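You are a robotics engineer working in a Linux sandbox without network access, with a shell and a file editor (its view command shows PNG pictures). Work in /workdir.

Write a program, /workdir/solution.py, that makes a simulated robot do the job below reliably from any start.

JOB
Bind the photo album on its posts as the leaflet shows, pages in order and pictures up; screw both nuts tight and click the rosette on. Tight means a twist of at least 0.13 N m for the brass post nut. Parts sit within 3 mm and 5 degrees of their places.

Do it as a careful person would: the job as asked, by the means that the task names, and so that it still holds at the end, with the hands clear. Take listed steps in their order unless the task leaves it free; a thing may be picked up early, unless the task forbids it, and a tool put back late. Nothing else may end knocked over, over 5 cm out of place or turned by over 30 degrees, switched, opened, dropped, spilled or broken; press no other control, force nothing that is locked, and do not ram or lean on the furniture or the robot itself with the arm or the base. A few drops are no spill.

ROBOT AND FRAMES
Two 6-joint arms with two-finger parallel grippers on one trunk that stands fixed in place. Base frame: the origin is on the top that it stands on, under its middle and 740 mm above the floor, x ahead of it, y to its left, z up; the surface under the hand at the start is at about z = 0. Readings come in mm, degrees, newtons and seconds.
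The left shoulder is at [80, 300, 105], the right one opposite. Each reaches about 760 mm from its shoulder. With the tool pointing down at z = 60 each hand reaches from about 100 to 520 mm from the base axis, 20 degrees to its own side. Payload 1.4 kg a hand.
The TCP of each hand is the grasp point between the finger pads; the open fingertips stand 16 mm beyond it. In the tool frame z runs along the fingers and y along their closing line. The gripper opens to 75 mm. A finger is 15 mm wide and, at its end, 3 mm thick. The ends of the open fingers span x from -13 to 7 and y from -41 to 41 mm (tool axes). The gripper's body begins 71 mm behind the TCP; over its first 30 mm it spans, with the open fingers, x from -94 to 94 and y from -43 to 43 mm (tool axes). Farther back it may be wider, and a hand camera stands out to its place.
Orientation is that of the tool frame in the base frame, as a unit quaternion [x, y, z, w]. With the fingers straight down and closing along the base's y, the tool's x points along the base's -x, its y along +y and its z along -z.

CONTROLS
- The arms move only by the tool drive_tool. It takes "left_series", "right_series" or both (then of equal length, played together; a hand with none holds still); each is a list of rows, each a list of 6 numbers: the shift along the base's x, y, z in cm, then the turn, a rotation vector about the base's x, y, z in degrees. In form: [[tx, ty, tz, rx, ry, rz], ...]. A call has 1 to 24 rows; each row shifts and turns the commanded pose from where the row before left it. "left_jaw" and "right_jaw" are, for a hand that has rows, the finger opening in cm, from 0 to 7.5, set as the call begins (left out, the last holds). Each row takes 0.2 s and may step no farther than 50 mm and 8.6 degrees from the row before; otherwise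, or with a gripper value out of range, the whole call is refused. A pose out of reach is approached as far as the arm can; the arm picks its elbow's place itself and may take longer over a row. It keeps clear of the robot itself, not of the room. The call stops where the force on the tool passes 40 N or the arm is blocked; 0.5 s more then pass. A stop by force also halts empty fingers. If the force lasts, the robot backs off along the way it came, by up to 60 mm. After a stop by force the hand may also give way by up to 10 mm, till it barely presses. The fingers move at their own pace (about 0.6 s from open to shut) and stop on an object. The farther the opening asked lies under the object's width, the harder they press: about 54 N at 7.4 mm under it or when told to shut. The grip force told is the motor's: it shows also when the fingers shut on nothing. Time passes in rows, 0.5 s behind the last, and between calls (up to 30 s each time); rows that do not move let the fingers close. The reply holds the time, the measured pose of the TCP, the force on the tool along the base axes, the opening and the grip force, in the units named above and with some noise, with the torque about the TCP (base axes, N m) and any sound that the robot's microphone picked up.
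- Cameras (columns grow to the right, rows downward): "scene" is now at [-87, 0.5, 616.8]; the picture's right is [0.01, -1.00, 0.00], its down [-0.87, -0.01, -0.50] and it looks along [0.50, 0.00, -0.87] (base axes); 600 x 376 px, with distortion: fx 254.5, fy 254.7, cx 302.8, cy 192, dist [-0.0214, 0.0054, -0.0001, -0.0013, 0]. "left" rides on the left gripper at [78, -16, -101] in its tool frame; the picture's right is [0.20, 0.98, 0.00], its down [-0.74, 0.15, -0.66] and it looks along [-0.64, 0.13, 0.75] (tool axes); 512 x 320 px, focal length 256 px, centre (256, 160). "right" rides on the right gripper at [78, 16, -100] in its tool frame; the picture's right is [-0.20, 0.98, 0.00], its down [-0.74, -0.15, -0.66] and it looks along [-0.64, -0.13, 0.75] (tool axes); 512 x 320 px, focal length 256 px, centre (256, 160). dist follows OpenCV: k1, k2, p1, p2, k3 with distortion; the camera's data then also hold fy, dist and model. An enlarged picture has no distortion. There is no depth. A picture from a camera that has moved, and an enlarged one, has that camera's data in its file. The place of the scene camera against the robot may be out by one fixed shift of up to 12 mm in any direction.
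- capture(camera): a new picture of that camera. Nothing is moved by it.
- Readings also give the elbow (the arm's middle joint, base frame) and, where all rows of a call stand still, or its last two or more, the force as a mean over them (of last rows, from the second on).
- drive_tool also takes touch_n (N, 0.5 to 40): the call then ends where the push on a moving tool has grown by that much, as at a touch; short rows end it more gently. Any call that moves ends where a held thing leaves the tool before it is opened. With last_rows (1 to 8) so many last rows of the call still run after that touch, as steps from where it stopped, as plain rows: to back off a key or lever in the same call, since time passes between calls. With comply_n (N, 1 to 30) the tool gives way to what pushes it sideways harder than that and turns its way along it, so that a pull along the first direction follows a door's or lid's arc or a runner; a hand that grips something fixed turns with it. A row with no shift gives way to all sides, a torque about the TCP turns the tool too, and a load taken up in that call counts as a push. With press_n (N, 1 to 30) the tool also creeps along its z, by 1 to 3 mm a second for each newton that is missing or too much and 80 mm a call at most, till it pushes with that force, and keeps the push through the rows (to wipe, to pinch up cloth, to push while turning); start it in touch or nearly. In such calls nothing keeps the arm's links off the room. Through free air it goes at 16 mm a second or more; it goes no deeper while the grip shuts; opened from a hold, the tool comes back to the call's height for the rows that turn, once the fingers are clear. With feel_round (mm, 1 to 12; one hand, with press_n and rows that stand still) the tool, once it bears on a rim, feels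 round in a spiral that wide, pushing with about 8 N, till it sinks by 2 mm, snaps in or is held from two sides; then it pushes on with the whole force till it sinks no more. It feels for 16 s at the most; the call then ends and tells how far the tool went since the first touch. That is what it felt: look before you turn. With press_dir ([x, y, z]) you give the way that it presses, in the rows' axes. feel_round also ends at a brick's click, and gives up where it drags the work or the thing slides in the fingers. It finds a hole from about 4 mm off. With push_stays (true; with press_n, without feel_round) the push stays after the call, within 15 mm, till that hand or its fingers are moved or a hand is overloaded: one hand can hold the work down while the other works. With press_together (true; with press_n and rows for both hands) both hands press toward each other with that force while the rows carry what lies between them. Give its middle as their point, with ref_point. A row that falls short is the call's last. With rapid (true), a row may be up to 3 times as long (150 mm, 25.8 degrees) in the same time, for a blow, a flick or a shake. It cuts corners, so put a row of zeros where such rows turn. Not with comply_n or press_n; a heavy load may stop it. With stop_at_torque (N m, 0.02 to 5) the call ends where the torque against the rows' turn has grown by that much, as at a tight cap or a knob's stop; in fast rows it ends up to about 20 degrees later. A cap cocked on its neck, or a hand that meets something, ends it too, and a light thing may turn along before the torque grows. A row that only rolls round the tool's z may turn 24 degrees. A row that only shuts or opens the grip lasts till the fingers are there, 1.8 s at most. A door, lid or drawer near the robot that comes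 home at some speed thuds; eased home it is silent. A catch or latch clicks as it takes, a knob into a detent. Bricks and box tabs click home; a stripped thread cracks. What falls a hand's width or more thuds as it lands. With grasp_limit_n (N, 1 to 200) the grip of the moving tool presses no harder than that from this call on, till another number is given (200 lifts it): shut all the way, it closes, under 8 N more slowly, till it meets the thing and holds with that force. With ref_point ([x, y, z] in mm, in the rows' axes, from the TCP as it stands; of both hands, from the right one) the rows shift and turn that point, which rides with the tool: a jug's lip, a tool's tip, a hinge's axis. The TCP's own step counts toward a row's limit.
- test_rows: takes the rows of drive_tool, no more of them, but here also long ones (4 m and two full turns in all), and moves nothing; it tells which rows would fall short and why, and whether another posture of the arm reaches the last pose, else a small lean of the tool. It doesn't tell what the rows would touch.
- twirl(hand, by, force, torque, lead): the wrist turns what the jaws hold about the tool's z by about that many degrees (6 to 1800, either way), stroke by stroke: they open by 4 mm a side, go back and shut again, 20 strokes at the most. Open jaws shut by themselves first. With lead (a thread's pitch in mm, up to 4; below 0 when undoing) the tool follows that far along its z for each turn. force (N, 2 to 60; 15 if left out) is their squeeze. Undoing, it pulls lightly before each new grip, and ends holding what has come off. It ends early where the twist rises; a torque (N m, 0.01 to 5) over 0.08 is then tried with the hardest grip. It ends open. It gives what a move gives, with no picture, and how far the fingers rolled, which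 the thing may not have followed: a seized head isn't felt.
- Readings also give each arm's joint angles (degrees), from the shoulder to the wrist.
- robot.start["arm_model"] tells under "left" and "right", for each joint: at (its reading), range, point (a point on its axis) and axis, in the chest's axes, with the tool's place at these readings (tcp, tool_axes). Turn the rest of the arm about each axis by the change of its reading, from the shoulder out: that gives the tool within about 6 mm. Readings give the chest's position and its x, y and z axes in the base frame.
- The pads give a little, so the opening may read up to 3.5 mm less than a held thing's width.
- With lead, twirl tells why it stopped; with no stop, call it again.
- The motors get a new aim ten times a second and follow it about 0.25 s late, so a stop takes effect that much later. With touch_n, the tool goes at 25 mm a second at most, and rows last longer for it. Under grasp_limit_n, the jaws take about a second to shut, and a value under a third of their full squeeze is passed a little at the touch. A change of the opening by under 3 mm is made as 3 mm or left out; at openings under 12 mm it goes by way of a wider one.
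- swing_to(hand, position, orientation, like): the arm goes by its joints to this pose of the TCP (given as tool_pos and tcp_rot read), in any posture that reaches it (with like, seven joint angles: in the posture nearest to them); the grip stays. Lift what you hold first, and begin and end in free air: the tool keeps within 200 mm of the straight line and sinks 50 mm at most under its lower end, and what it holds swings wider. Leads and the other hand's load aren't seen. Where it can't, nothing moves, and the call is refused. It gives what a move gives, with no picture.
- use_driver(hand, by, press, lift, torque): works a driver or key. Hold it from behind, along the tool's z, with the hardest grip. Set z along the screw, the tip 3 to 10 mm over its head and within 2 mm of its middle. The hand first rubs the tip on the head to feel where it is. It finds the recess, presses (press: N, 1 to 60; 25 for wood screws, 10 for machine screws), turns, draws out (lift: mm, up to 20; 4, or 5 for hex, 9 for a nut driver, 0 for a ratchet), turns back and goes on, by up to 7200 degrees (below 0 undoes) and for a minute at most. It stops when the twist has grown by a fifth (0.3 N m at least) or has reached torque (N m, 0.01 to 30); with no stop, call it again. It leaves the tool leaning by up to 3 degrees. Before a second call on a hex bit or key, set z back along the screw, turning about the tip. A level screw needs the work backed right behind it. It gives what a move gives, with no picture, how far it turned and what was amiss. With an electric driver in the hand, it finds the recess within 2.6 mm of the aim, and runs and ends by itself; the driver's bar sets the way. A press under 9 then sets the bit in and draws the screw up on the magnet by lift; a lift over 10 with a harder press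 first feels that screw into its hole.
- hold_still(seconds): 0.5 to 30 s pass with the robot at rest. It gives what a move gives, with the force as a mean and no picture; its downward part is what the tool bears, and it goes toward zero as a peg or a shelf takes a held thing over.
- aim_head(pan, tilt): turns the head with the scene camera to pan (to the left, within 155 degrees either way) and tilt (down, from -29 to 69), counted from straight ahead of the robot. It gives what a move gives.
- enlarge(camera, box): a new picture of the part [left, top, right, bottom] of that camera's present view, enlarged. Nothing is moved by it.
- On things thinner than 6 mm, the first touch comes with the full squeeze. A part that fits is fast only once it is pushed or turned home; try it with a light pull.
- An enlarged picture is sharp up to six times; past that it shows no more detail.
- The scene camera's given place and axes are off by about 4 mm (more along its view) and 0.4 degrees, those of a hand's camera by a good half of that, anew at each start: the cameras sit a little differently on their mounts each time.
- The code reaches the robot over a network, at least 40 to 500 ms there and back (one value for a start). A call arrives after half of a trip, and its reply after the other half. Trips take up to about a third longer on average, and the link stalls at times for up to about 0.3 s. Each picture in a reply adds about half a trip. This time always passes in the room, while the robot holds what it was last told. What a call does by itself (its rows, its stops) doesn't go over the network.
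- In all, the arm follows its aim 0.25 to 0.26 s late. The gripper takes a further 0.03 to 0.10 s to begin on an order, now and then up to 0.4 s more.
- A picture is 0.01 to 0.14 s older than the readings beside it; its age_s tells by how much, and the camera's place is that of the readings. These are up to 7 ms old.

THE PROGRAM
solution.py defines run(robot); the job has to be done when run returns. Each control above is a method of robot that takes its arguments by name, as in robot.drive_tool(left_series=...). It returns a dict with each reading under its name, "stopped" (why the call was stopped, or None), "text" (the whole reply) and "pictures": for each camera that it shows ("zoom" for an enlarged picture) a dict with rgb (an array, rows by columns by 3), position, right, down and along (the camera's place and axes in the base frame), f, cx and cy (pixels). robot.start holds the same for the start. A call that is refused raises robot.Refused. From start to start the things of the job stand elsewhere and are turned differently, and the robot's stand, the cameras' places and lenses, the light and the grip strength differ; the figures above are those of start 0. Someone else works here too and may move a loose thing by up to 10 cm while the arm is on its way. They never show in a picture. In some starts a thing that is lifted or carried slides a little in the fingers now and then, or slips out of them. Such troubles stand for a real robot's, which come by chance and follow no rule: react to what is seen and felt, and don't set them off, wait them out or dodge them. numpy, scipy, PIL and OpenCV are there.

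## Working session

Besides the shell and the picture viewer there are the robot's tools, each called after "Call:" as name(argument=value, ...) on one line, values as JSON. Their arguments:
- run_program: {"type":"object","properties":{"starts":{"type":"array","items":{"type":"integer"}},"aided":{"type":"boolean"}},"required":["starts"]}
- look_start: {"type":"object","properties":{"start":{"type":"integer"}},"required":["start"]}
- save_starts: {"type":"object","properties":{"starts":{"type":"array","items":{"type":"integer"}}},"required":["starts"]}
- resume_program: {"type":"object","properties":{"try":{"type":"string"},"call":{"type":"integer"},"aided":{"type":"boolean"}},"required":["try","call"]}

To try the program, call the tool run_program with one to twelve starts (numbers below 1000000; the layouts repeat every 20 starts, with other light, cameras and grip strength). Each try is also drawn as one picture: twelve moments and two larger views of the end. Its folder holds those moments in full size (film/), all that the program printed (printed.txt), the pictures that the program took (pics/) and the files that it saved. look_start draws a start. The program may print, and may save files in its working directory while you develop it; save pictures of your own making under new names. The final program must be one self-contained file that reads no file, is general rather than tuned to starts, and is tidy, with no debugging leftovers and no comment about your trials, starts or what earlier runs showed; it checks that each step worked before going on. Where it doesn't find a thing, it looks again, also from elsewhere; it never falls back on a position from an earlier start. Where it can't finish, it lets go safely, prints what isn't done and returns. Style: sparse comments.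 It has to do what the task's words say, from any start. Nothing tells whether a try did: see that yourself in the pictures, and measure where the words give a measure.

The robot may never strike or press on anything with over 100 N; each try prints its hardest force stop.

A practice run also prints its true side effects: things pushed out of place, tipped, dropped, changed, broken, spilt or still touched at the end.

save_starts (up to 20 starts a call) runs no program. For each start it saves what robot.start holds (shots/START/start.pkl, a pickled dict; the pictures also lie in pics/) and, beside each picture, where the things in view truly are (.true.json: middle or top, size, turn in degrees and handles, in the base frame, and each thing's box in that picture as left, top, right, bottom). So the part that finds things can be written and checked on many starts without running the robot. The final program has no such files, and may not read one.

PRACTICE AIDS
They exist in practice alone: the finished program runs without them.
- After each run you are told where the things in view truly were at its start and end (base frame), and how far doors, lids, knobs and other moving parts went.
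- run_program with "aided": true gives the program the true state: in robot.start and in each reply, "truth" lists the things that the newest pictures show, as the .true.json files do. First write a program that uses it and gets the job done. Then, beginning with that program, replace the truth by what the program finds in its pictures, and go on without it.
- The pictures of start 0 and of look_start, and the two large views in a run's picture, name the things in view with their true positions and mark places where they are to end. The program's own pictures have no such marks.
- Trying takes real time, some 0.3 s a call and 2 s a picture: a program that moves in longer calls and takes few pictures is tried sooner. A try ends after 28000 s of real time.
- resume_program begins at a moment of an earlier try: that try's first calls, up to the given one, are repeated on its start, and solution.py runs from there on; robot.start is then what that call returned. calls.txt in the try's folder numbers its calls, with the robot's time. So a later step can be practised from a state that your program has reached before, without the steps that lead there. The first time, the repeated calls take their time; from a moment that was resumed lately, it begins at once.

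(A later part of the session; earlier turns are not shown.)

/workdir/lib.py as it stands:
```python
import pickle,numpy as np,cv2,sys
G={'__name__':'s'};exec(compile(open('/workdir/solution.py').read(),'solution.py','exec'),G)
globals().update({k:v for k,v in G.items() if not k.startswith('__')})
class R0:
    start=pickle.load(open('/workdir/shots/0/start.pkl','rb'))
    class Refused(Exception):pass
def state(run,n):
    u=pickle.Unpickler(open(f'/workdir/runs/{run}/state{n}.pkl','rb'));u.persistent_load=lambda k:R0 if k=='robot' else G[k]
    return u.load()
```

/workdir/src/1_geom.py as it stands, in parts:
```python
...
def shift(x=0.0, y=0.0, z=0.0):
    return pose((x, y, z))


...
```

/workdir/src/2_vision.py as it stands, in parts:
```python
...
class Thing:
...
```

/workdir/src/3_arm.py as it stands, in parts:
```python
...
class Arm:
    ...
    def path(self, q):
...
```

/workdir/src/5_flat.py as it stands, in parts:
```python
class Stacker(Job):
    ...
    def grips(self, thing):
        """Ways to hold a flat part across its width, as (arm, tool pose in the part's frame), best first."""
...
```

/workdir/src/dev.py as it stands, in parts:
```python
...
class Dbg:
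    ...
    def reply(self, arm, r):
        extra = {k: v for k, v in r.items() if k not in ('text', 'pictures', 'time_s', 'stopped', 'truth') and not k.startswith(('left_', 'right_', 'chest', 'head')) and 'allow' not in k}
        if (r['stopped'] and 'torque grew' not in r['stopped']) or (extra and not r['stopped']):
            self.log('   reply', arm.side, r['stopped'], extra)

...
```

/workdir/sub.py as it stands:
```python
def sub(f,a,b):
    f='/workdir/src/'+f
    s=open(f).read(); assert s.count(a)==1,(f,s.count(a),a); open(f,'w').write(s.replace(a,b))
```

```bash
cd /workdir && grep -v -e anchor -e evidence -e ' axis' runs/032_start0/log.txt | sed 's/track \[[^]]*\]/track/' | cut -c1-230
```

```text
[853 0s 98r]    track (26, 0.63) (31, 0.66) in hand [-1.05  1.06 14.13] miss [-3.54  1.37  1.99] lean 2.76 [ 3.5 -3.2  0.8]
[856 1136s 101r]    track (26, 0.62) (29, 0.62) in hand [-1.05  1.06 14.13] miss [-1.61 -0.5   2.41] lean 3.36 [ 2.7 -1.9  1.5]
[859 1138s 104r]    track (27, 0.66) (29, 0.62) in hand [-1.1   1.11 14.26] miss [-0.9  -0.05  2.57] lean 3.23 [-1.2 -0.3 -1.3]
[862 1140s 106r]    track (25, 0.6) (34, 0.68) in hand [-1.26  1.25 14.46] miss [-0.68 -0.19  2.52] lean 3.19 [ 0.4 -0.8 -1.5]
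[862 1140s 106r] SAVED 862
[863 1142s 107r] push None [353.76  92.47  81.8 ] [ 0.2 -1.4  0.6] 27.0 
[865 1142s 109r]    track (22, 0.54) (36, 0.72) in hand [-1.58  1.25 14.63] miss [ 0.07 -0.95  2.31] lean 3.2 [ 0.2 -1.4  0.6]
[865 1142s 109r] TRUE [([342.0, 88.0, 69.0], 45.0, 1)]
[866 1145s 110r] push None [353.08  93.35  79.1 ] [ 0.3 -1.4  1.5] 27.0 
[868 1145s 111r]    track (22, 0.55) (37, 0.74) in hand [-1.58  1.32 14.75] miss [-0.55 -0.05 -1.14] lean 3.65 [ 0.3 -1.4  1.5]
[868 1145s 111r] TRUE [([342.0, 89.0, 65.0], 45.0, 1)]
[869 1147s 114r] push None [353.51  93.07  77.8 ] [-0.5 -0.1  2.3] 27.0 
[871 1147s 117r]    track (18, 0.46) (42, 0.81) in hand [-2.    1.25 14.93] miss [-0.27 -0.53 -2.18] lean 4.16 [-0.5 -0.1  2.3]
[871 1147s 117r] TRUE [([342.0, 89.0, 64.0], 45.0, 1)]
[872 1149s 122r] push None [354.12  93.71  75.94] [ 0.2 -0.9  1.6] 27.0 
[874 1149s 125r]    track (20, 0.51) (44, 0.83) in hand [-2.1   1.44 15.11] miss [ 0.39 -0.32 -4.53] lean 4.52 [ 0.2 -0.9  1.6]
[874 1149s 125r] TRUE [([342.0, 89.0, 62.0], 45.0, 1)]
[875 1151s 130r] push None [354.16  93.57  74.98] [ 1.4 -2.1  2.4] 27.0 
[877 1151s 132r]    track (20, 0.5) (45, 0.83) in hand [-2.16  1.51 15.19] miss [ 0.5  -0.27 -5.54] lean 4.46 [ 1.4 -2.1  2.4]
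[877 1151s 132r] TRUE [([343.0, 89.0, 61.0], 45.0, 1)]
[878 1154s 136r] push None [354.15  93.95  74.53] [ 1.9 -3.3  7.9] 27.0 
[880 1154s 139r]    track (18, 0.47) (47, 0.89) in hand [-2.26  1.39 15.28] miss [ 0.4  -0.26 -5.81] lean 4.56 [ 1.9 -3.3  7.9]
[880 1154s 139r] TRUE [([342.0, 89.0, 61.0], 45.0, 1)]
[881 1156s 143r] push None [354.5   94.33  74.25] [ 1.7 -2.8  9.5] 27.0 
[883 1156s 146r]    track (21, 0.51) (51, 0.88) in hand [-2.32  1.7  15.46] miss [ 0.64 -0.32 -5.98] lean 4.41 [ 1.7 -2.8  9.5]
[883 1156s 146r] TRUE [([343.0, 89.0, 61.0], 45.0, 1)]
[884 1158s 150r] push None [354.68  93.83  74.19] [-0.1 -3.4 13.3] 27.0 
[886 1158s 152r]    track (20, 0.53) (48, 0.83) in hand [-2.07  1.87 15.57] miss [ 0.93 -0.14 -6.29] lean 4.09 [-0.1 -3.4 13.3]
[886 1158s 152r] TRUE [([343.0, 89.0, 61.0], 45.0, 2)]
[887 1161s 158r]    reply left None {'heard': 'snap'}
[887 1161s 158r] push None [354.37  93.78  72.82] [ 0.2 -3.7 15.1] 27.2 
[889 1161s 161r]    track (18, 0.42) (50, 0.83) in hand [-2.19  1.98 15.36] miss [ 0.7  -0.67 -7.29] lean 3.88 [ 0.2 -3.7 15.1]
[889 1161s 161r] TRUE [([343.0, 89.0, 60.0], 45.0, 0)]
[889 1161s 161r] SAVED 889
[892 1164s 171r] depth [ 0.89 -0.25 -7.04] (79, 1.0) [([343.0, 89.0, 60.0], 45.0, 0)]
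[892 1164s 171r] SAVED 892
```

```bash
cd /workdir
grep -h -e '^== ' -e 'blue album' lay.txt | paste - - | awk '{print $2, $(NF-7),$(NF-6)}' | tr '\n' ';'; grep -h errors runs/*/log.txt | cut -c1-160 | sort -u | head -20
cat > /tmp/g1.py <<'E'
import sys;sys.path.insert(0,'/workdir')
from lib import *
import io,contextlib
job=state('016_start0',467)
P={'blue':(341,282),'yellow':(515,-108),'pink':(515,282),'green':(254,282),'orange':(428,-108),'cover':(428,282)}
parts=list(P.items())+[('spacer',p) for p in ((255,-108),(305,-108),(355,-108),(455,87),(505,87))]
rng=np.random.default_rng(int(sys.argv[1]))
for dx,dy in ((0,0),(-50,50),(0,50),(0,100),(0,200)):
    for a in job.arms:
        a.errors=np.zeros(27);a.errors[:6]=np.radians(rng.normal(0,float(sys.argv[2]),6))
    job.posts.T=shift(350+dx,87+dy,9);job.stack=[]
    out=[]
    for kind,(x,y) in parts:
        b=io.StringIO()
        with contextlib.redirect_stdout(b): job.grips(Thing(kind,shift(x+dx,y+dy,19)))
        out.append(kind[:2]+b.getvalue().split('grips')[1][len(kind)+1:].strip().replace(' ','').replace("[('",' ').replace("',",'').replace(')]','').replace('left','L').replace('right','R'))
    print((dx,dy),*out)
E
python3 /tmp/g1.py 0 0
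```

```text
0 [341.0, 282.0,;1 [341.0, 282.0,;2 [341.0, 282.0,;3 [341.0, 282.0,;4 [341.0, 282.0,;5 [341.0, 282.0,;6 [341.0, 382.0,;7 [341.0, 282.0,;8 [291.0, 332.0,;9 [291.0, 332.0,;10 [341.0, 482.0,;11 [341.0, 282.0,;12 [341.0, 282.0,;13 [341.0, 282.0,;14 [341.0, 332.0,;15 [341.0, 282.0,;16 [341.0, 282.0,;17 [341.0, 282.0,;18 [341.0, 382.0,;19 [291.0, 332.0,;[27 30s] errors left [-0.55 -0.96  0.71 -2.63 -1.46  1.6 ] [-13.84  -3.4   -1.02] [-4.55  1.15  2.41] [ 2.17 -2.2  -2.34] cast [0. 0.]
[31 38s] errors left [ 0.22  0.29 -0.32  2.28 -0.04 -1.93] [15.13 -8.13  0.2 ] [ 0.81  1.57 -2.15] [ 4.34 -0.37 -1.04] cast [-0.02  0.02]
[31 46s] errors left [ 0.07  0.19 -0.6  -2.49  0.5  -0.58] [-7.45  3.77 -0.86] [-4.94 -1.21  1.93] [ 3.71  0.56 -0.74] cast [-0.01  0.01]
[31 46s] errors left [ 0.07  0.2  -0.61 -2.48  0.5  -0.58] [-7.48  3.79 -0.85] [-4.94 -1.21  1.93] [ 3.72  0.56 -0.73] cast [-0.    0.01]
[32 46s] errors left [ 0.08 -0.01 -0.73 -2.32  0.81 -0.45] [-1.94  2.92 -0.59] [-4.59 -0.68  2.  ] [ 4.58  0.14 -0.15] cast [-0.    0.01]
[32 46s] errors left [-0.03  0.06 -0.55 -2.72  0.73 -0.5 ] [-3.36  2.98 -0.79] [-4.79 -0.78  1.86] [ 4.08  0.2  -1.35] cast [-0.    0.01]
[32 46s] errors left [-0.04  0.12 -0.78 -2.4   0.75 -0.53] [-2.33  2.35 -0.5 ] [-4.54 -0.73  1.98] [ 4.87 -0.   -0.69] cast [-0.    0.01]
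[34 52s] errors left [ 0.25  0.1   0.05  0.82  1.65 -1.14] [ 0.41 -5.08 -0.37] [-2.16 -1.16  4.78] [ 4.04 -0.91 -0.94] cast [-0.01  0.02]
[37 39s] errors left [ 0.24  0.41 -0.34  2.21  0.09 -1.87] [14.48 -8.67  0.22] [ 0.8   1.56 -2.23] [ 4.19 -0.1  -0.99] cast [-0.02  0.02]
[38 47s] errors right [ 0.2  -0.85  1.35 -1.14  2.37 -0.4 ] [-8.45 -2.49 -0.74] [-1.18  0.12  1.71] [ 3.84  0.53 -2.22] cast [-0.03  0.02]
[39 49s] errors left [ 0.09 -0.16 -0.43 -2.52  0.78 -0.42] [-1.45  2.62 -0.74] [-4.61 -0.77  1.97] [ 4.4   0.21 -0.89] cast [-0.    0.01]
[40 38s] errors left [-0.23 -0.1  -0.24 -1.1  -0.95 -1.58] [-12.     0.01  -0.58] [-3.44  0.75  2.99] [ 4.52 -1.65 -1.37] cast [-0.03  0.02]
[40 48s] errors left [0.62 0.12 0.37 1.16 2.52 1.44] [13.28 -2.55  0.11] [-5.28 -4.66  2.17] [ 3.11 -0.08 -0.9 ] cast [0. 0.]
[40 50s] errors left [-0.51  0.33 -0.09  1.4  -0.5  -2.3 ] [ 0.21 -3.78  0.12] [-4.79  1.07  2.44] [ 4.16 -1.75 -1.29] cast [-0.    0.01]
[40 56s] errors left [ 0.28 -0.02  0.04  0.89  1.73 -1.13] [ 0.72 -4.84 -0.12] [-2.09 -1.13  4.85] [ 3.99 -0.73 -0.47] cast [-0.01  0.02]
[44 60s] errors right [-0.84 -0.4   0.9   0.79 -0.05 -0.75] [10.68 -4.79  0.23] [-2.47  0.6  -2.57] [ 4.75 -0.24  0.4 ] cast [-0.02  0.  ]
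[44 71s] errors right [ 0.26  0.19 -0.26 -0.66  1.04  1.96] [1.57 3.12 0.02] [ 1.14  2.24 -1.65] [ 3.47 -0.46 -0.37] cast [-0.01  0.01]
[44 71s] errors right [ 0.26  0.19 -0.26 -0.66  1.05  1.96] [1.57 3.11 0.01] [ 1.14  2.24 -1.65] [ 3.46 -0.46 -0.37] cast [-0.01  0.01]
[45 71s] errors right [ 0.17  0.43 -0.47 -0.76  1.18  2.1 ] [5.53 3.29 0.49] [ 1.28  1.85 -1.77] [ 4.26 -0.29 -0.96] cast [-0.01  0.01]
[45 71s] errors right [ 0.28  0.29 -0.3  -0.81  1.18  2.13] [5.97 3.23 0.4 ] [ 1.24  1.9  -1.76] [ 3.9  -0.21 -0.85] cast [-0.01  0.01]
(0, 0) bl L(-90,0,0,9.0) ye R(90,-20,0,9.0) pi L(-90,0,0,9.0) gr L(-90,0,0,9.0) or R(90,-20,0,9.0) co L(-90,0,0,9.0) sp R(90,-20,0,9.0) sp R(90,-20,0,9.0) sp R(90,-20,0,9.0) sp L(-90,-10,0,9.0) sp L(-90,-20,0,9.0)
(-50, 50) bl L(-90,0,0,9.0) ye R(90,-20,0,9.0) pi L(-90,0,0,9.0) gr L(-90,0,0,9.0) or L(-90,-10,0,9.0) co L(-90,0,0,9.0) sp L(-90,0,0,9.0) sp L(-90,0,0,9.0) sp L(-90,0,0,8.25) sp L(-90,0,0,9.0) sp L(-90,0,0,9.0)
(0, 50) bl L(-90,0,0,9.0) ye R(90,-28,0,9.0) pi L(-90,0,0,9.0) gr L(-90,0,0,9.0) or L(-90,-20,0,9.0) co L(-90,0,0,9.0) sp L(-90,0,0,9.0) sp L(-90,0,0,8.25) sp L(-90,-10,0,9.0) sp L(-90,0,0,9.0) sp L(-90,-10,0,9.0)
(0, 100) bl L(-90,0,0,9.0) ye R(90,-28,-22,7.55) pi L(-90,0,0,9.0) gr L(-90,0,0,9.0) or L(-90,-10,0,9.0) co L(-90,0,0,9.0) sp L(-90,0,0,9.0) sp L(-90,0,0,9.0) sp L(-90,0,0,9.0) sp L(-90,0,0,9.0) sp L(-90,-10,0,9.0)
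(0, 200) bl L(90,0,0,9.0) ye L(-90,-20,0,9.0) pi L(-90,0,0,6.29) gr L(90,0,0,9.0) or L(-90,0,0,9.0) co L(-90,0,0,7.2) sp L(-90,0,0,9.0) sp L(-90,0,0,9.0) sp L(-90,0,0,9.0) sp L(-90,0,0,9.0) sp L(-90,0,0,9.0)
```

```bash
cd /workdir && wc -l src/*.py && cat build.py && cat src/9_run.py && cat src/dev.py
```

```text
   99 src/1_geom.py
  465 src/2_vision.py
  296 src/3_arm.py
  150 src/4_job.py
  221 src/5_flat.py
  239 src/6_round.py
  151 src/7_fit.py
    6 src/9_run.py
  125 src/dev.py
 1752 total
import sys,glob,re
final='final' in sys.argv
src=''.join(open(f).read() for f in sorted(glob.glob('/workdir/src/[0-9]_*.py')))
if final:
    src=''.join(l for l in src.splitlines(True) if '#dbg' not in l)
else:
    res=[a for a in sys.argv[1:] if ':' in a]
    for a in sys.argv[1:]:
        if a.endswith('.py'): src+='\n\n'+open(a).read()
    src+='\nRESUME = %r\n'%((f"/workdir/runs/{res[0].split(':')[0]}",int(res[0].split(':')[1])) if res else None,)
    src+=open('/workdir/src/dev.py').read()
open('/workdir/solution.py','w').write(src)
compile(src,'solution.py','exec')


def run(robot):
    job = DBG.load(robot)  #dbg
    if job: return job.work()  #dbg
    Stacker(robot).work()


import os, pickle, time, traceback
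np.set_printoptions(suppress=True, precision=2, linewidth=200)


DEG = np.array([1, 1, 1, 57.3, 57.3, 57.3])


class _P(pickle.Pickler):
    def persistent_id(self, o):
        if isinstance(o, Recorder): return 'robot'
        if isinstance(o, type) and globals().get(o.__name__) is o: return o.__name__


class Dbg:
    draw = None
    n = 0
    t = 0.0
    t0 = time.time()

    def log(self, *a):
        def r(x):
            if isinstance(x, (list, tuple)): return type(x)(r(y) for y in x)
            return round(float(x), 2) if isinstance(x, (float, np.floating)) else x
        print(f'[{self.n} {self.t:.0f}s {time.time() - self.t0:.0f}r]', *[r(x) for x in a])

    def save(self, job):
        if self.draw is None:
            with open(f'state{self.n}.pkl', 'wb') as f: _P(f).dump(job)
        self.log('SAVED', self.n)

    def load(self, robot):
        if RESUME and os.path.exists(f'{RESUME[0]}/state{RESUME[1]}.pkl'):
            u = pickle.Unpickler(open(f'{RESUME[0]}/state{RESUME[1]}.pkl', 'rb'))
            u.persistent_load = lambda k: robot if k == 'robot' else globals()[k]
            self.n = RESUME[1]
            robot.calls += [None] * self.n
            return u.load()

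    def truth(self, robot, word):
        r = robot.calls[-1][2] if robot.calls[-1] else {}
        return [(t['centre'], t['yaw'], t['tilt']) for t in r.get('truth', []) if word in t['name']]

    def reply(self, arm, r):
        extra = {k: v for k, v in r.items() if k not in ('text', 'pictures', 'time_s', 'stopped', 'truth') and not k.startswith(('left_', 'right_', 'chest', 'head')) and 'allow' not in k}
        if (r['stopped'] and 'torque grew' not in r['stopped']) or (extra and not r['stopped']):
            self.log('   reply', arm.side, r['stopped'], extra)

    def fit(self, fit, views, things):
        if self.draw is None:
            return
        for v in views:
            sc = 2
            im = np.clip(v.rgb[..., ::-1] * (0.75 + 0.45 * v.clear[..., None]), 0, 255).astype('u1')
            im = cv2.resize(im, None, fx=sc, fy=sc, interpolation=cv2.INTER_CUBIC)
            for t in things:
                for role, pts in t.shapes:
                    o = v.outline(carry(t.T, pts), 3)
                    if o is not None:
                        for u in v.project(o[0])[0]:
                            if abs(u).max() < 3000: cv2.circle(im, tuple(((u + .5) * sc - .5).round().astype(int)), 0, (0, 255, 255), -1)
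            for e in fit.edges:
                if e.view is v and len(e.uv):
                    r = e.misfit()[0]
                    for u, x in zip(e.uv, r):
                        if abs(x) > 1: cv2.circle(im, tuple(((u + .5) * sc - .5).round().astype(int)), 1, (0, 0, 255), -1)
            cv2.imwrite(f'{self.draw}/{getattr(v, "n", 0):04d}.png', im)


DBG = Dbg()
_init = View.__init__
def _i(self, *a):
    _init(self, *a); self.n = DBG.n
View.__init__ = _i


class Recorder:
    def __init__(self, robot, old=None, upto=0):
        self.robot, self.Refused = robot, robot.Refused
        self.old, self.upto = old, upto
        self.start = old[0] if old else robot.start
        self.calls = [self.start]

    def __getattr__(self, name):
        def call(**kw):
            DBG.n += 1
            if DBG.n <= self.upto:
                was, _, r = self.old[DBG.n]
                if was != name: raise SystemExit(f'replay out of step at {DBG.n}: {was} vs {name}')
                if r.get('pictures'):
                    r = dict(r, pictures={c: dict(p, rgb=cv2.imdecode(p['rgb'], 1)) for c, p in r['pictures'].items()})
            else:
                try:
                    r = getattr(self.robot, name)(**kw)
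                except self.Refused as e:
                    r = {'refused': str(e)}
            DBG.t = r.get('time_s', DBG.t)
            s = dict(r)
            if r.get('pictures'):
                s['pictures'] = {c: dict(p, rgb=cv2.imencode('.png', p['rgb'])[1]) for c, p in r['pictures'].items()} if DBG.draw is None else None
            self.calls.append((name, kw, s))
            if 'refused' in r:
                DBG.log('REFUSED', name, r['refused']); raise self.Refused(r['refused'])
            return r
        return call


_run = run
def run(robot):
    import io, sys
    old = pickle.load(open(RESUME[0] + '/rec.pkl', 'rb')) if RESUME else None
    rec = Recorder(robot, old, RESUME[1] if RESUME else 0)
    out, buf = sys.stdout, io.StringIO()
    sys.stdout = buf
    t = time.time()
    try:
        _run(rec)
    except BaseException:
        traceback.print_exc(file=buf)
    finally:
        sys.stdout = out
        pickle.dump(rec.calls, open('rec.pkl', 'wb'))
        open('log.txt', 'w').write(buf.getvalue())
        print(buf.getvalue()[-150:], f'real {time.time() - t:.0f}s')
```

```bash
cd /workdir && cat src/1_geom.py src/3_arm.py
```

```text
"""Binds the photo album: threads pages, spacers and cover on the posts, screws both nuts down, clicks the rosette on.

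Lengths are in mm, poses are 4 x 4 matrices in the base frame. A flat part's origin is the middle of its
underside, with x toward its holes; a round part's origin is the middle of its underside, with z as its axis.
"""
import cv2
import numpy as np
from scipy.spatial.transform import Rotation

LEAFLET = ['blue', 'spacer', 'yellow', 'spacer', 'pink', 'spacer', 'green', 'spacer', 'orange', 'spacer', 'cover']
TABLE, MAT, RAILS = 0.0, 9.0, 19.0
POSTS = np.array([[20.0, -50.0], [20.0, 50.0]])
POST_TOP = 56.0
STUD, STUD_HEIGHT = np.array([-7.0, 0.0]), 6.0
FINGERTIP = 16.0
UP = np.array([0.0, 0.0, 1.0])


class Trouble(Exception):
    pass


def unit(v):
    return v / (np.linalg.norm(v, axis=-1, keepdims=True) + 1e-12)


def turn(vector):
    return cv2.Rodrigues(np.asarray(vector, float))[0]


def turn_of(R):
    return Rotation.from_matrix(R[:3, :3]).as_rotvec()


def pose(p=(0, 0, 0), R=np.eye(3)):
    T = np.eye(4)
    T[:3, :3], T[:3, 3] = R, p
    return T


def spin(x=0.0, y=0.0, z=0.0):
    return pose(R=turn(np.radians([x, y, z])))


def shift(x=0.0, y=0.0, z=0.0):
    return pose((x, y, z))


def inv(T):
    return pose(-T[:3, :3].T @ T[:3, 3], T[:3, :3].T)


def carry(T, points):
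    return np.asarray(points, float) @ T[:3, :3].T + T[:3, 3]


def nudge(T, d):
    """Shifts a pose by d[:3] and turns it about its own origin by d[3:], both in base axes."""
    return pose(T[:3, 3] + d[:3], turn(d[3:]) @ T[:3, :3])


def between(A, B):
    return np.r_[B[:3, 3] - A[:3, 3], turn_of(B[:3, :3] @ A[:3, :3].T)]


def apart(A, B):
    d = between(A, B)
    return np.linalg.norm(d[:3]), np.degrees(np.linalg.norm(d[3:]))


def heading(T):
    return np.degrees(np.arctan2(T[1, 0], T[0, 0]))


def lean(T):
    return np.degrees(np.arccos(np.clip(T[2, 2], -1, 1)))


def level(T):
    return shift(*T[:3, 3]) @ spin(z=heading(T))


def pointing(yaw, tilt=0.0):
    """Tool orientation: fingers down, turned by yaw, then tilted about the closing line (below 0 lowers the camera)."""
    return spin(z=yaw) @ spin(y=180) @ spin(y=tilt)


def spread(mm, degrees):
    """Covariance of a pose from its standard deviations."""
    return np.diag(np.r_[np.ones(3) * mm, np.radians(np.ones(3) * degrees)] ** 2)


def block(xs, ys, zs):
    return np.array([[x, y, z] for x in xs for y in ys for z in zs], float)


def lathe(profile, at=(0, 0), n=32):
    a = np.arange(n) * 2 * np.pi / n
    return np.vstack([np.c_[at[0] + r * np.cos(a), at[1] + r * np.sin(a), np.full(n, z)] for r, z in profile])


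JOINTS = [0, 1, 3, 4, 5, 6]
APEX = np.array([[2.0, -39.3, 17.0], [2.0, 39.3, 17.0]])
CAMERA = np.vstack([block((55, 100), (-42, 42), (-85, -135)), block((-10,), (-20, 20), (-110, -150))])
TIP = block((-7, 3.5), (0,), (16.5,))
TUCKED = np.radians([0, -15, 112, 66, 90, 0])


def gripper(gap):
    """Convex pieces of a hand, in its tool frame."""
    pieces = []
    for side in (-1, 1):
        h = gap / 2
        knee = np.vstack([block((-30, 5), (h,), (-10,)), block((-28, 3), (h + 9,), (-10,))])
        tip = block((-7, 4), (h, h + 3), (17,))
        root = np.vstack([block((-60, 8), (h,), (-62,)), block((-60,), (h,), (-37,)), block((-60, 3), (h + 29,), (-62, -48))])
        pieces += [np.vstack([knee, tip]) * [1, side, 1], np.vstack([knee, root]) * [1, side, 1]]
    return pieces + [block((-80, 12), (-50, 50), (-56, -95)), block((-80, -9), (-36, 36), (-95, -190))]


def skin(gap):
    """Points all over a hand with its camera."""
    t = np.linspace(0, 1, 9)[:, None, None, None]
    pieces = gripper(gap) + [CAMERA, block((-94, 94), (-43, 43), (-71, -101))]
    return np.unique(np.vstack([(piece[:, None] * t + piece * (1 - t)).reshape(-1, 3) for piece in pieces]).round(1), axis=0)


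class Arm:
    """One arm, with a model of how its true pose differs from its readings, learnt from its camera.

    The error terms are: joint offsets (6), sag under gravity (6), the place of the arm's foot (6),
    the camera's seat on the hand (6) and the hand's seat on the wrist (3).
    """

    def __init__(self, robot, side):
        self.robot, self.side, self.sign = robot, side, 1 if side == 'left' else -1
        model, chest = robot.start['arm_model'][side], np.array(robot.start['chest position'])
        self.zero, self.limits = np.radians(model['at'])[JOINTS], np.radians(model['range'])[JOINTS]
        self.pivots, self.axes = np.array(model['point'])[JOINTS] + chest, unit(np.array(model['axis'])[JOINTS])
        self.home = pose(model['tcp'] + chest, Rotation.from_matrix(np.array(model['tool_axes']).T).as_matrix())
        self.errors = np.zeros(27)
        self.doubt = np.diag(np.r_[np.radians([2.5] * 6 + [0, 0.1, 0.1, 0.4, 0.8, 0]), [6, 6, 3], np.radians([0.3] * 3),
                                   [2.0] * 3, np.radians([0.25] * 3), [3.0] * 3] ** 2)
        self.take(robot.start)
        picture = robot.start['pictures'][side]
        self.mount = inv(self.reading) @ picture_pose(picture)
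        self.lens = picture['f'], np.array([picture['cx'], picture['cy']]), np.array(picture['rgb'].shape[1::-1])
        self.cast, self.fix, self.views = np.zeros(2), np.eye(4), 0

    def take(self, reply):
        side = self.side
        self.reading = pose(reply[side + '_tool_pos'], Rotation.from_quat(reply[side + '_tcp_rot']).as_matrix())
        self.q = np.radians(reply[side + '_joint angles'])[JOINTS]
        self.gap, self.force = reply[side + '_finger_gap'], np.array(reply[side + '_force'])
        self.twist = reply[side + '_torque'][2]
        return reply

    def chain(self, q):
        T, pivots, axes = np.eye(4), np.zeros((6, 3)), np.zeros((6, 3))
        for i in range(6):
            pivots[i], axes[i] = carry(T, self.pivots[i]), T[:3, :3] @ self.axes[i]
            R = turn(self.axes[i] * (q[i] - self.zero[i]))
            T = T @ pose(self.pivots[i] - R @ self.pivots[i], R)
        return T @ self.home, pivots, axes

    def warp(self, q, errors=None):
        """What has to be put before a read pose to give the true one."""
        errors = self.errors if errors is None else errors
        T, pivots, axes = self.chain(q)
        centres = np.vstack([(pivots[1:4] + pivots[2:5]) / 2, pivots[5], (2 * pivots[5] + T[:3, 3]) / 3])
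        weights = np.array([0.015, 0.010, 0.0045, 0.004, 0.009])
        torque = np.array([(np.cross(UP, centres - pivots[i]) @ axes[i] * weights)[max(i - 1, 0):].sum() for i in range(6)])
        bent = self.chain(q + errors[:6] + errors[6:12] * (torque - [0, 8.5, 5.8, 0, 0, 0]))[0]
        foot = shift(*self.pivots[0])
        return nudge(foot, errors[12:18]) @ inv(foot) @ bent @ shift(*errors[24:27]) @ inv(T)

    def seat(self, errors=None):
        return nudge(self.mount, (self.errors if errors is None else errors)[18:24])

    @property
    def T(self):
        return self.fix @ self.warp(self.q) @ self.reading

    def learn(self, residual, noise):
        """Kalman update of the error terms from a function that gives what a measurement misses by."""
        r = residual(self.errors)
        J = np.array([(r - residual(self.errors + 1e-4 * e)) / 1e-4 for e in np.eye(len(self.errors))]).T
        gain = self.doubt @ J.T @ np.linalg.inv(J @ self.doubt @ J.T + noise)
        self.errors = self.errors + gain @ r
        self.doubt = self.doubt - gain @ J @ self.doubt

    def learn_camera(self, T, cov):
        DBG.log('cam', self.side, 'miss', between(self.warp(self.q) @ self.reading, T @ inv(self.seat())) * [1, 1, 1, 57.3, 57.3, 57.3], 'sd', np.sqrt(np.diag(cov))[:3])  #dbg
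        self.learn(lambda e: between(self.warp(self.q, e) @ self.reading @ self.seat(e), T), cov + spread(0.8, 0.2))
        self.fix = T @ inv(self.warp(self.q) @ self.reading @ self.seat())
        self.views += 1

    def learn_fingers(self, views):
        """Finds the open fingertips, which stay put while the background changes, and so the camera's seat."""
        f, centre, _ = self.lens
        light = cv2.resize(np.mean([v.rgb.mean(2) for v in views], 0), None, fx=4, fy=4, interpolation=cv2.INTER_CUBIC)

        def expected(errors):
            q = carry(inv(self.seat(errors)), APEX)
            return q[:, :2] / q[:, 2:] * f + centre

        tips = []
        for u, v in (expected(np.zeros(27)) * 4).astype(int):
            patch = light[v - 64:v + 80, u - 64:u + 64]
            dark, bright = np.percentile(patch[-30:], 8), np.median(patch[:30])
            count, labels = cv2.connectedComponents((patch < 0.55 * dark + 0.45 * bright).astype(np.uint8))
            rows, columns = np.nonzero(labels == 1 + np.bincount(labels[-1], minlength=count + 1)[1:].argmax())
            if bright < 1.3 * dark or len(rows) < 500 or rows.min() < 4:
                return False
            tips.append([(u - 63.5 + columns[rows < rows.min() + 10].mean()) / 4, (v - 64 + rows.min()) / 4])
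        miss = np.array(tips) - expected(np.zeros(27))
        DBG.log('fingers', self.side, miss.ravel())  #dbg
        if np.abs(miss[0] - miss[1]).max() > 7:
            return False
        self.learn(lambda e: (tips - expected(e)).ravel(), np.eye(4) * 0.5 ** 2)
        return True

    def solve(self, T, seed=None):
        """Joint readings that put the tool truly at T, or None."""
        q = self.facing(T[:3, 3]) if seed is None else seed.copy()
        for _ in range(2):
            goal = inv(self.warp(q)) @ T
            for _ in range(30):
                at, pivots, axes = self.chain(q)
                miss = between(at, goal) * [1, 1, 1, 200, 200, 200]
                if np.abs(miss).max() < 0.01:
                    break
                J = np.vstack([np.cross(axes, at[:3, 3] - pivots).T, 200 * axes.T])
                d = np.linalg.solve(J.T @ J + 20 * np.eye(6), J.T @ miss)
                q = np.clip(q + d * min(1, 0.5 / np.abs(d).max()), self.limits[:, 0] - 0.3, self.limits[:, 1] + 0.3)
            else:
                return None
        return q

    def facing(self, point):
        q = np.radians([0, 15, 100, 60, 90, 0])
        d = point - self.pivots[0]
        q[0] = np.arctan2(d[1], d[0]) * self.axes[0, 2]
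        return q

    def room(self, q):
        """Degrees left to the nearest joint limit or to a stretched elbow."""
        if q is None:
            return -90.0
        return np.degrees(min((q - self.limits[:, 0]).min(), (self.limits[:, 1] - q).min(), (q[2] - 0.3) / 2))

    def within_reach(self, T):
        """The pose, drawn in toward the arm's foot as far as that is needed."""
        inward = unit((self.pivots[0] - T[:3, 3]) * [1, 1, 0])
        for mm in range(0, 100, 8):
            if self.room(self.solve(shift(*inward * mm) @ T)) > 2.5:
                return shift(*inward * mm) @ T
        return T

    def rows(self, poses):
        steps = [between(a, b) for a, b in zip([self.reading] + poses[:-1], poses)]
        return [[float(v) for v in np.r_[d[:3] / 10, np.degrees(d[3:])]] for d in steps]

    def drive(self, rows, jaw=None, **options):
        if jaw is not None:
            options[self.side + '_jaw'] = float(np.clip(jaw, 0, 75)) / 10
        for i in range(0, len(rows), 24):
            reply = self.take(self.robot.drive_tool(**{self.side + '_series': rows[i:i + 24]}, **options))
            DBG.reply(self, reply)  #dbg
            if reply['stopped']:
                break
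        return reply

    def rest(self):
        return self.take(self.robot.hold_still(seconds=0.5))

    def jaw(self, opening, **options):
        return self.drive([[0.0] * 6] * 2, opening, **options)

    def follow(self, way, jaw=None, **options):
        """Moves the command through a series of shifts and turns (base axes), each counted from where it stands."""
        back = self.warp(self.q)[:3, :3].T
        steps = np.diff(np.vstack([way, way[-1], way[-1]]), axis=0, prepend=0)
        return self.drive(np.c_[steps[:, :3] @ back.T / 10, np.degrees(steps[:, 3:] @ back.T)].tolist(), jaw, **options)

    def slide(self, d, pace=15.0, jaw=None, **options):
        n = int(max(1, np.ceil(np.linalg.norm(d[:3]) / pace), np.ceil(np.degrees(np.linalg.norm(d[3:])) / 6)))
        return self.follow(np.outer(np.arange(1, n + 1) / n, d), jaw, **options)

    def move(self, T, pace=15.0, jaw=None, within=None, **options):
        """Takes the tool straight to a true pose; with `within`, corrects till it rests that near."""
        for _ in range(1 if within is None else 4):
            goal = inv(self.fix) @ T
            q = self.solve(goal, self.q)
            if q is None:
                raise Trouble('a pose is out of reach')
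            d = between(self.reading, inv(self.warp(q)) @ goal)
            n = int(max(1, np.ceil(np.linalg.norm(d[:3]) / pace), np.ceil(np.degrees(np.linalg.norm(d[3:])) / 6)))
            reply = self.drive(self.rows([nudge(self.reading, d * min(1, (i + 1) / n)) for i in range(n + 1)]), jaw, **options)
            mm, degrees = apart(self.T, T)
            if reply['stopped'] or within is None or (mm < within and degrees < within) or self.force[2] > 12:
                break
        return reply

    def trace(self, poses, jaw=None, catch_up=True, **options):
        """Takes the tool through true poses; without `catch_up` only by their steps, as suits a hand that is held."""
        q, readings = self.q, []
        for T in poses:
            q = self.solve(inv(self.fix) @ T, q)
            if q is None:
                raise Trouble('a pose is out of reach')
            readings.append(inv(self.warp(q)) @ inv(self.fix) @ T)
        rows = np.array(self.rows(readings))
        return self.drive((rows[1:] + catch_up * rows[0] / len(rows[1:])).tolist(), jaw, **options)

    def path(self, q):
        qs = [self.q + (q - self.q) * t for t in np.linspace(0, 1, 200)]
        poses = [self.chain(k)[0] for k in qs]
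        cost = np.cumsum([0] + [max(mm / 38, degrees / 7) for mm, degrees in map(apart, poses[:-1], poses[1:])])
        n = int(np.ceil(cost[-1])) + 1
        marks = np.r_[0.5, np.ones(n - 2), 0.5].cumsum() / (n - 1) if n > 2 else np.arange(1, n + 1) / n
        low = min(poses[0][2, 3], poses[-1][2, 3])
        poses = [self.chain(self.q + (q - self.q) * t)[0] for t in np.interp(marks * cost[-1], cost, np.linspace(0, 1, 200))]
        return [shift(z=max(0, low - T[2, 3])) @ T for T in poses]

    def allows(self, poses):
        """Asks the robot whether the tool gets to the first pose and on through the others without meeting it."""
        qs = [self.solve(T) for T in poses]
        if any(q is None for q in qs):
            return False
        way = self.path(qs[0])
        way = way[::-1][::len(way) // 12 + 1][::-1] + [self.chain(q)[0] for q in qs[1:]]
        try:
            return 'fall short' not in self.robot.test_rows(**{self.side + '_series': self.rows(way)})['text']
        except self.robot.Refused:
            return False

    def sweep(self, q, jaw=None):
        """Takes the joints evenly to these readings."""
        self.fix = np.eye(4)
        for _ in range(3):
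            reply = self.drive(self.rows(self.path(q)), jaw)
            if reply['stopped']:
                raise Trouble(f'the {self.side} arm was stopped on its way: {reply["stopped"]}')
            if apart(self.reading, self.chain(q)[0])[0] < 15 and np.abs(self.q - q).max() < 0.1:
                return
        raise Trouble(f'the {self.side} arm does not get where it should')

    def travel(self, T, jaw=None):
        q = self.solve(T)
        if self.room(q) < 0:
            raise Trouble('a pose is out of reach')
        if self.outward() > 40 and self.outward(q) < 30:
            self.park(20)
        self.sweep(q, jaw)

    def outward(self, q=None):
        return np.degrees((self.q if q is None else q)[0]) * self.axes[0, 2] * self.sign

    def park(self, degrees=20):
        """Folds the arm over its foot, turned outward."""
        q = TUCKED.copy()
        q[0] = np.radians(degrees) * self.axes[0, 2] * self.sign
        if np.abs(self.q - q).max() < 0.05:
            return
        if np.abs(self.q - q)[1:3].max() > 0.3 and degrees > self.outward() + 25:
            self.sweep(np.r_[self.q[0] + (q[0] - self.q[0]) * 0.2, q[1:]])
        self.sweep(q)

    def look(self, points=None, most=4.0):
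        """A view from this hand's camera, enlarged on the points if there are any."""
        if points is None:
            picture = self.robot.capture(camera=self.side)['pictures'][self.side]
        else:
            box = frame(self.T @ self.seat(), *self.lens, points, most)
            picture = self.robot.enlarge(camera=self.side, box=box)['pictures']['zoom']
        self.reading = picture_pose(picture) @ inv(self.mount)
        view = View(picture, Thing('camera', self.T @ self.seat()), self.cast)
        self.mask(view, 2 if points is None else 4)
        return view

    def mask(self, view, margin=4):
        T = self.T
        foreign = np.linalg.norm(view.camera.p - carry(T, self.mount[:3, 3])) > 40
        for piece in gripper(self.gap) + [CAMERA] * int(foreign):
            view.hide(carry(T, piece), margin)

    def aimed(self, point, azimuth, elevation, distance):
        """The tool pose whose camera looks at a point from that side."""
        seat = self.seat()
        x, _, z = seat[:3, 2]
        tilt = np.degrees(np.arcsin(min(1, np.sin(np.radians(elevation)) / np.hypot(x, z))) - np.arctan2(z, -x))
        axis = (pointing(0, tilt) @ seat)[:3, 2]
        T = pointing(azimuth + 180 - np.degrees(np.arctan2(axis[1], axis[0])), tilt)
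        return shift(*(point - carry(T @ seat, (0, 0, distance)))) @ T
```

```bash
cd /workdir && cat src/4_job.py
```

```text
LYING = spread((8, 8, 0.05), (0.02, 0.02, 6))
BOARD = ((-154, 208), (-282, 282))


def around(thing, margin):
    points = thing.points()
    return block(*zip(points.min(0) - margin, points.max(0) + margin))


class Job:
    def __init__(self, robot):
        self.robot, self.head = robot, Head(robot)
        self.arms = [Arm(robot, 'left'), Arm(robot, 'right')]
        self.loose, self.stack, self.rounds, self.fitted = [], [], [], []
        self.back = self.posts = self.board = self.fixtures = None

    def other(self, arm):
        return self.arms[1 - self.arms.index(arm)]

    def landmarks(self):
        return self.loose + [self.stack[-1] if self.stack else self.back, self.posts]

    def inside_mat(self, point):
        """How far inside the mat's edge a point lies."""
        x, y, _ = carry(inv(self.board), point)
        return min(x - BOARD[0][0], BOARD[0][1] - x, y - BOARD[1][0], BOARD[1][1] - y)

    def heights(self, without=None):
        """A plan of how high things stand on and round the board, in cells of 2 mm, each thing with a margin."""
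        things = [t for t in self.loose + self.stack + self.rounds + self.fitted + [self.posts] if t is not without]
        plan = np.zeros((500, 700), np.float32)
        for points in sorted(self.fixtures + [carry(t.T, p) for t in things for _, p in t.shapes], key=lambda p: p[:, 2].max()):
            hull = cv2.convexHull(self.cells(points)[:, ::-1].copy())
            cv2.fillConvexPoly(plan, hull, points[:, 2].max())
            cv2.polylines(plan, [hull], True, points[:, 2].max(), 2)
        x, y = np.mgrid[-500:500:2, -700:700:2]
        leaflet, neighbours = 1.6 * (x - BOARD[0][1]) + 5, 45.0 * (np.abs(y) > BOARD[1][1] + 30)
        return np.maximum(plan, np.maximum(leaflet, neighbours))

    def cells(self, points):
        return np.clip(carry(inv(self.board), points)[:, :2] / 2 + (250, 350), 0, (499, 699)).round().astype(np.int32)

    def clearance(self, plan, T, hand):
        """By how much the points of a hand stay over the plan; its body is given more room than its fingers."""
        points = carry(T, hand)
        return (points[:, 2] - plan[tuple(self.cells(points).T)] - 3 * (hand[:, 2] < -20)).min()

    def confirm(self, thing, views):
        """Fits a rough find in an enlarged scene picture and tells whether it is what it seemed."""
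        view = next((v for v in views if v.sees(around(thing, 6)).all()), None)
        if view is None:
            view = self.head.look(around(thing, 12))
            views.append(view)
        fit = Fit([view], [thing], {thing: spread((8, 8, 8), (0.5, 0.5, 6))}, (6, 3, 1.5, 1))
        DBG.log('confirm', thing.kind, thing.p, heading(thing.T), fit.count(), fit.edges[0].holes)  #dbg
        return fit.holds(share=0.55) and (thing.kind == 'back' or max(fit.edges[0].holes, default=0) > 0.4)

    def survey(self):
        """Finds the album and the flat parts, and corrects the scene camera by their known sizes."""
        for arm in self.arms:
            arm.park(80)
        for pan in (12, 35, -15):
            self.head.aim(pan, 55)
            xs, ys = (150, 560), (-330 + 8 * (pan - 12), 600 + 8 * (pan - 12))
            wide = self.head.look(block(xs, ys, (MAT,)))
            self.head.cast[:] = colour_cast(wide, xs, ys)
            views, self.loose = [], []
            self.back = next((t for t in spot_flat(wide, 'back', xs, ys, MAT, 4) if self.has_posts(t, views)), None)
            if self.back is None:
                continue
            xs, ys = self.back.p[0] + np.array([-220, 200]), self.back.p[1] + np.array([-300, 300])
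            wide = self.head.look(block(xs, ys, (MAT,)))
            for kind in sorted(set(LEAFLET)):
                for thing in spot_flat(wide, kind, xs, ys, RAILS, LEAFLET.count(kind) + 3):
                    wanted = sum(t.kind == kind for t in self.loose) < LEAFLET.count(kind)
                    if wanted and np.linalg.norm(thing.p - self.back.p) > 40 and self.confirm(thing, views):
                        self.loose.append(thing)
            if len(self.loose) >= 6:
                break
        else:
            raise Trouble('the album and its parts were not found')
        things = self.loose + [self.back]
        for thing in things:
            eye, z = self.head.camera.p, MAT if thing is self.back else RAILS
            thing.T = shift(*(eye + (thing.p - eye) * (z - eye[2]) / (thing.p[2] - eye[2]))) @ spin(z=heading(thing.T))
        was = self.head.camera.T  #dbg
        Fit(views, things, {self.head.camera: spread((0.1, 0.1, 10), (0.5, 0.5, 0.01)), **{t: LYING for t in things}}, (3, 2, 1, 1))
        self.posts = Thing('posts', self.back.T.copy())
        Fit(views, [self.posts], {self.posts: spread((2, 2, 0.01), (0.01, 0.01, 1))}, (2, 1, 1))
        self.board = shift(z=-self.back.p[2]) @ level(self.back.T)
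        self.fixtures = [carry(self.board, block(*BOARD, (MAT,))), carry(self.board, block((-37, 37), (-84, 84), (RAILS,)))]
        for thing in self.loose:
            w = max(15, half_width(thing.kind) - 3)
            self.fixtures += [carry(thing.T, block((-w, w), (y - 4, y + 4), (0,))) for y in (-44, 44)]
        DBG.log('head', between(was, self.head.camera.T) * [1, 1, 1, 57.3, 57.3, 57.3], 'cast', self.head.cast)  #dbg
        for t in things + [self.posts]: DBG.log(t.kind, t.p, heading(t.T))  #dbg

    def has_posts(self, back, views):
        if not self.confirm(back, views):
            return False
        view = self.head.look(around(Thing('posts', back.T), 25))
        for T in (back.T, back.T @ spin(z=180)):
            posts = Thing('posts', T.copy())
            fit = Fit([view], [posts], {posts: spread((3, 3, 1), (0.1, 0.1, 1))}, (4, 2, 1))
            DBG.log('posts', posts.p, fit.count())  #dbg
            if fit.holds(hits=14, share=0.5):
                back.T = T
                views.append(view)
                return True
        return False

    def locate(self, arm, view, without=None):
        """Finds the true pose of a hand's camera from the things in its view, and lets the arm learn from it."""
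        things = [t for t in self.landmarks() if t is not without]
        camera, guess = view.camera, view.camera.T
        for search in ([9] if arm.views == 0 else [0, 4]):
            camera.T = guess
            if search:
                swing_camera(view, things, search)
            rough = search or arm.views < 4
            fit = Fit([view], things, {camera: spread(10, 3) if rough else spread(2, 0.5)}, (10, 6, 3, 1.5, 1) if rough else (4, 2, 1, 1))
            DBG.log('locate', arm.side, search, fit.count())  #dbg
            if fit.holds(hits=100, share=0.45):
                arm.learn_camera(camera.T, fit.covariance(camera))
                return True
        camera.T = guess
        return False

    def calibrate(self, arm):
        self.other(arm).park()
        views = []
        for x, y, yaw, tilt in ((0, 150, 90, -10), (-20, 90, 50, 0), (-60, 200, 10, -20), (10, 130, 105, 5), (-90, 100, 60, -30), (40, 160, 90, -25)):
            y = arm.sign * np.clip(arm.sign * self.back.p[1] + y, 10, 400)
            T = shift(self.back.p[0] + x, y, 135) @ pointing(-arm.sign * yaw, tilt)
            for _ in range(4):
                if arm.room(arm.solve(T)) > 3:
                    arm.travel(T, 75)
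                    view = arm.look()
                    if not views:
                        arm.cast[:] = colour_cast(view, self.back.p[0] + np.array([-150, 180]), self.back.p[1] + np.array([-270, 270]))
                    self.locate(arm, view)
                    views.append(view)
                    break
                T = shift(-25, 0, -5) @ T
        if arm.views < 2:
            raise Trouble(f'the {arm.side} hand camera does not recognise the board')
        arm.learn_fingers(views)
        DBG.log('errors', arm.side, np.degrees(arm.errors[:6]), arm.errors[12:15], arm.errors[18:21], arm.errors[24:], 'cast', arm.cast)  #dbg
```

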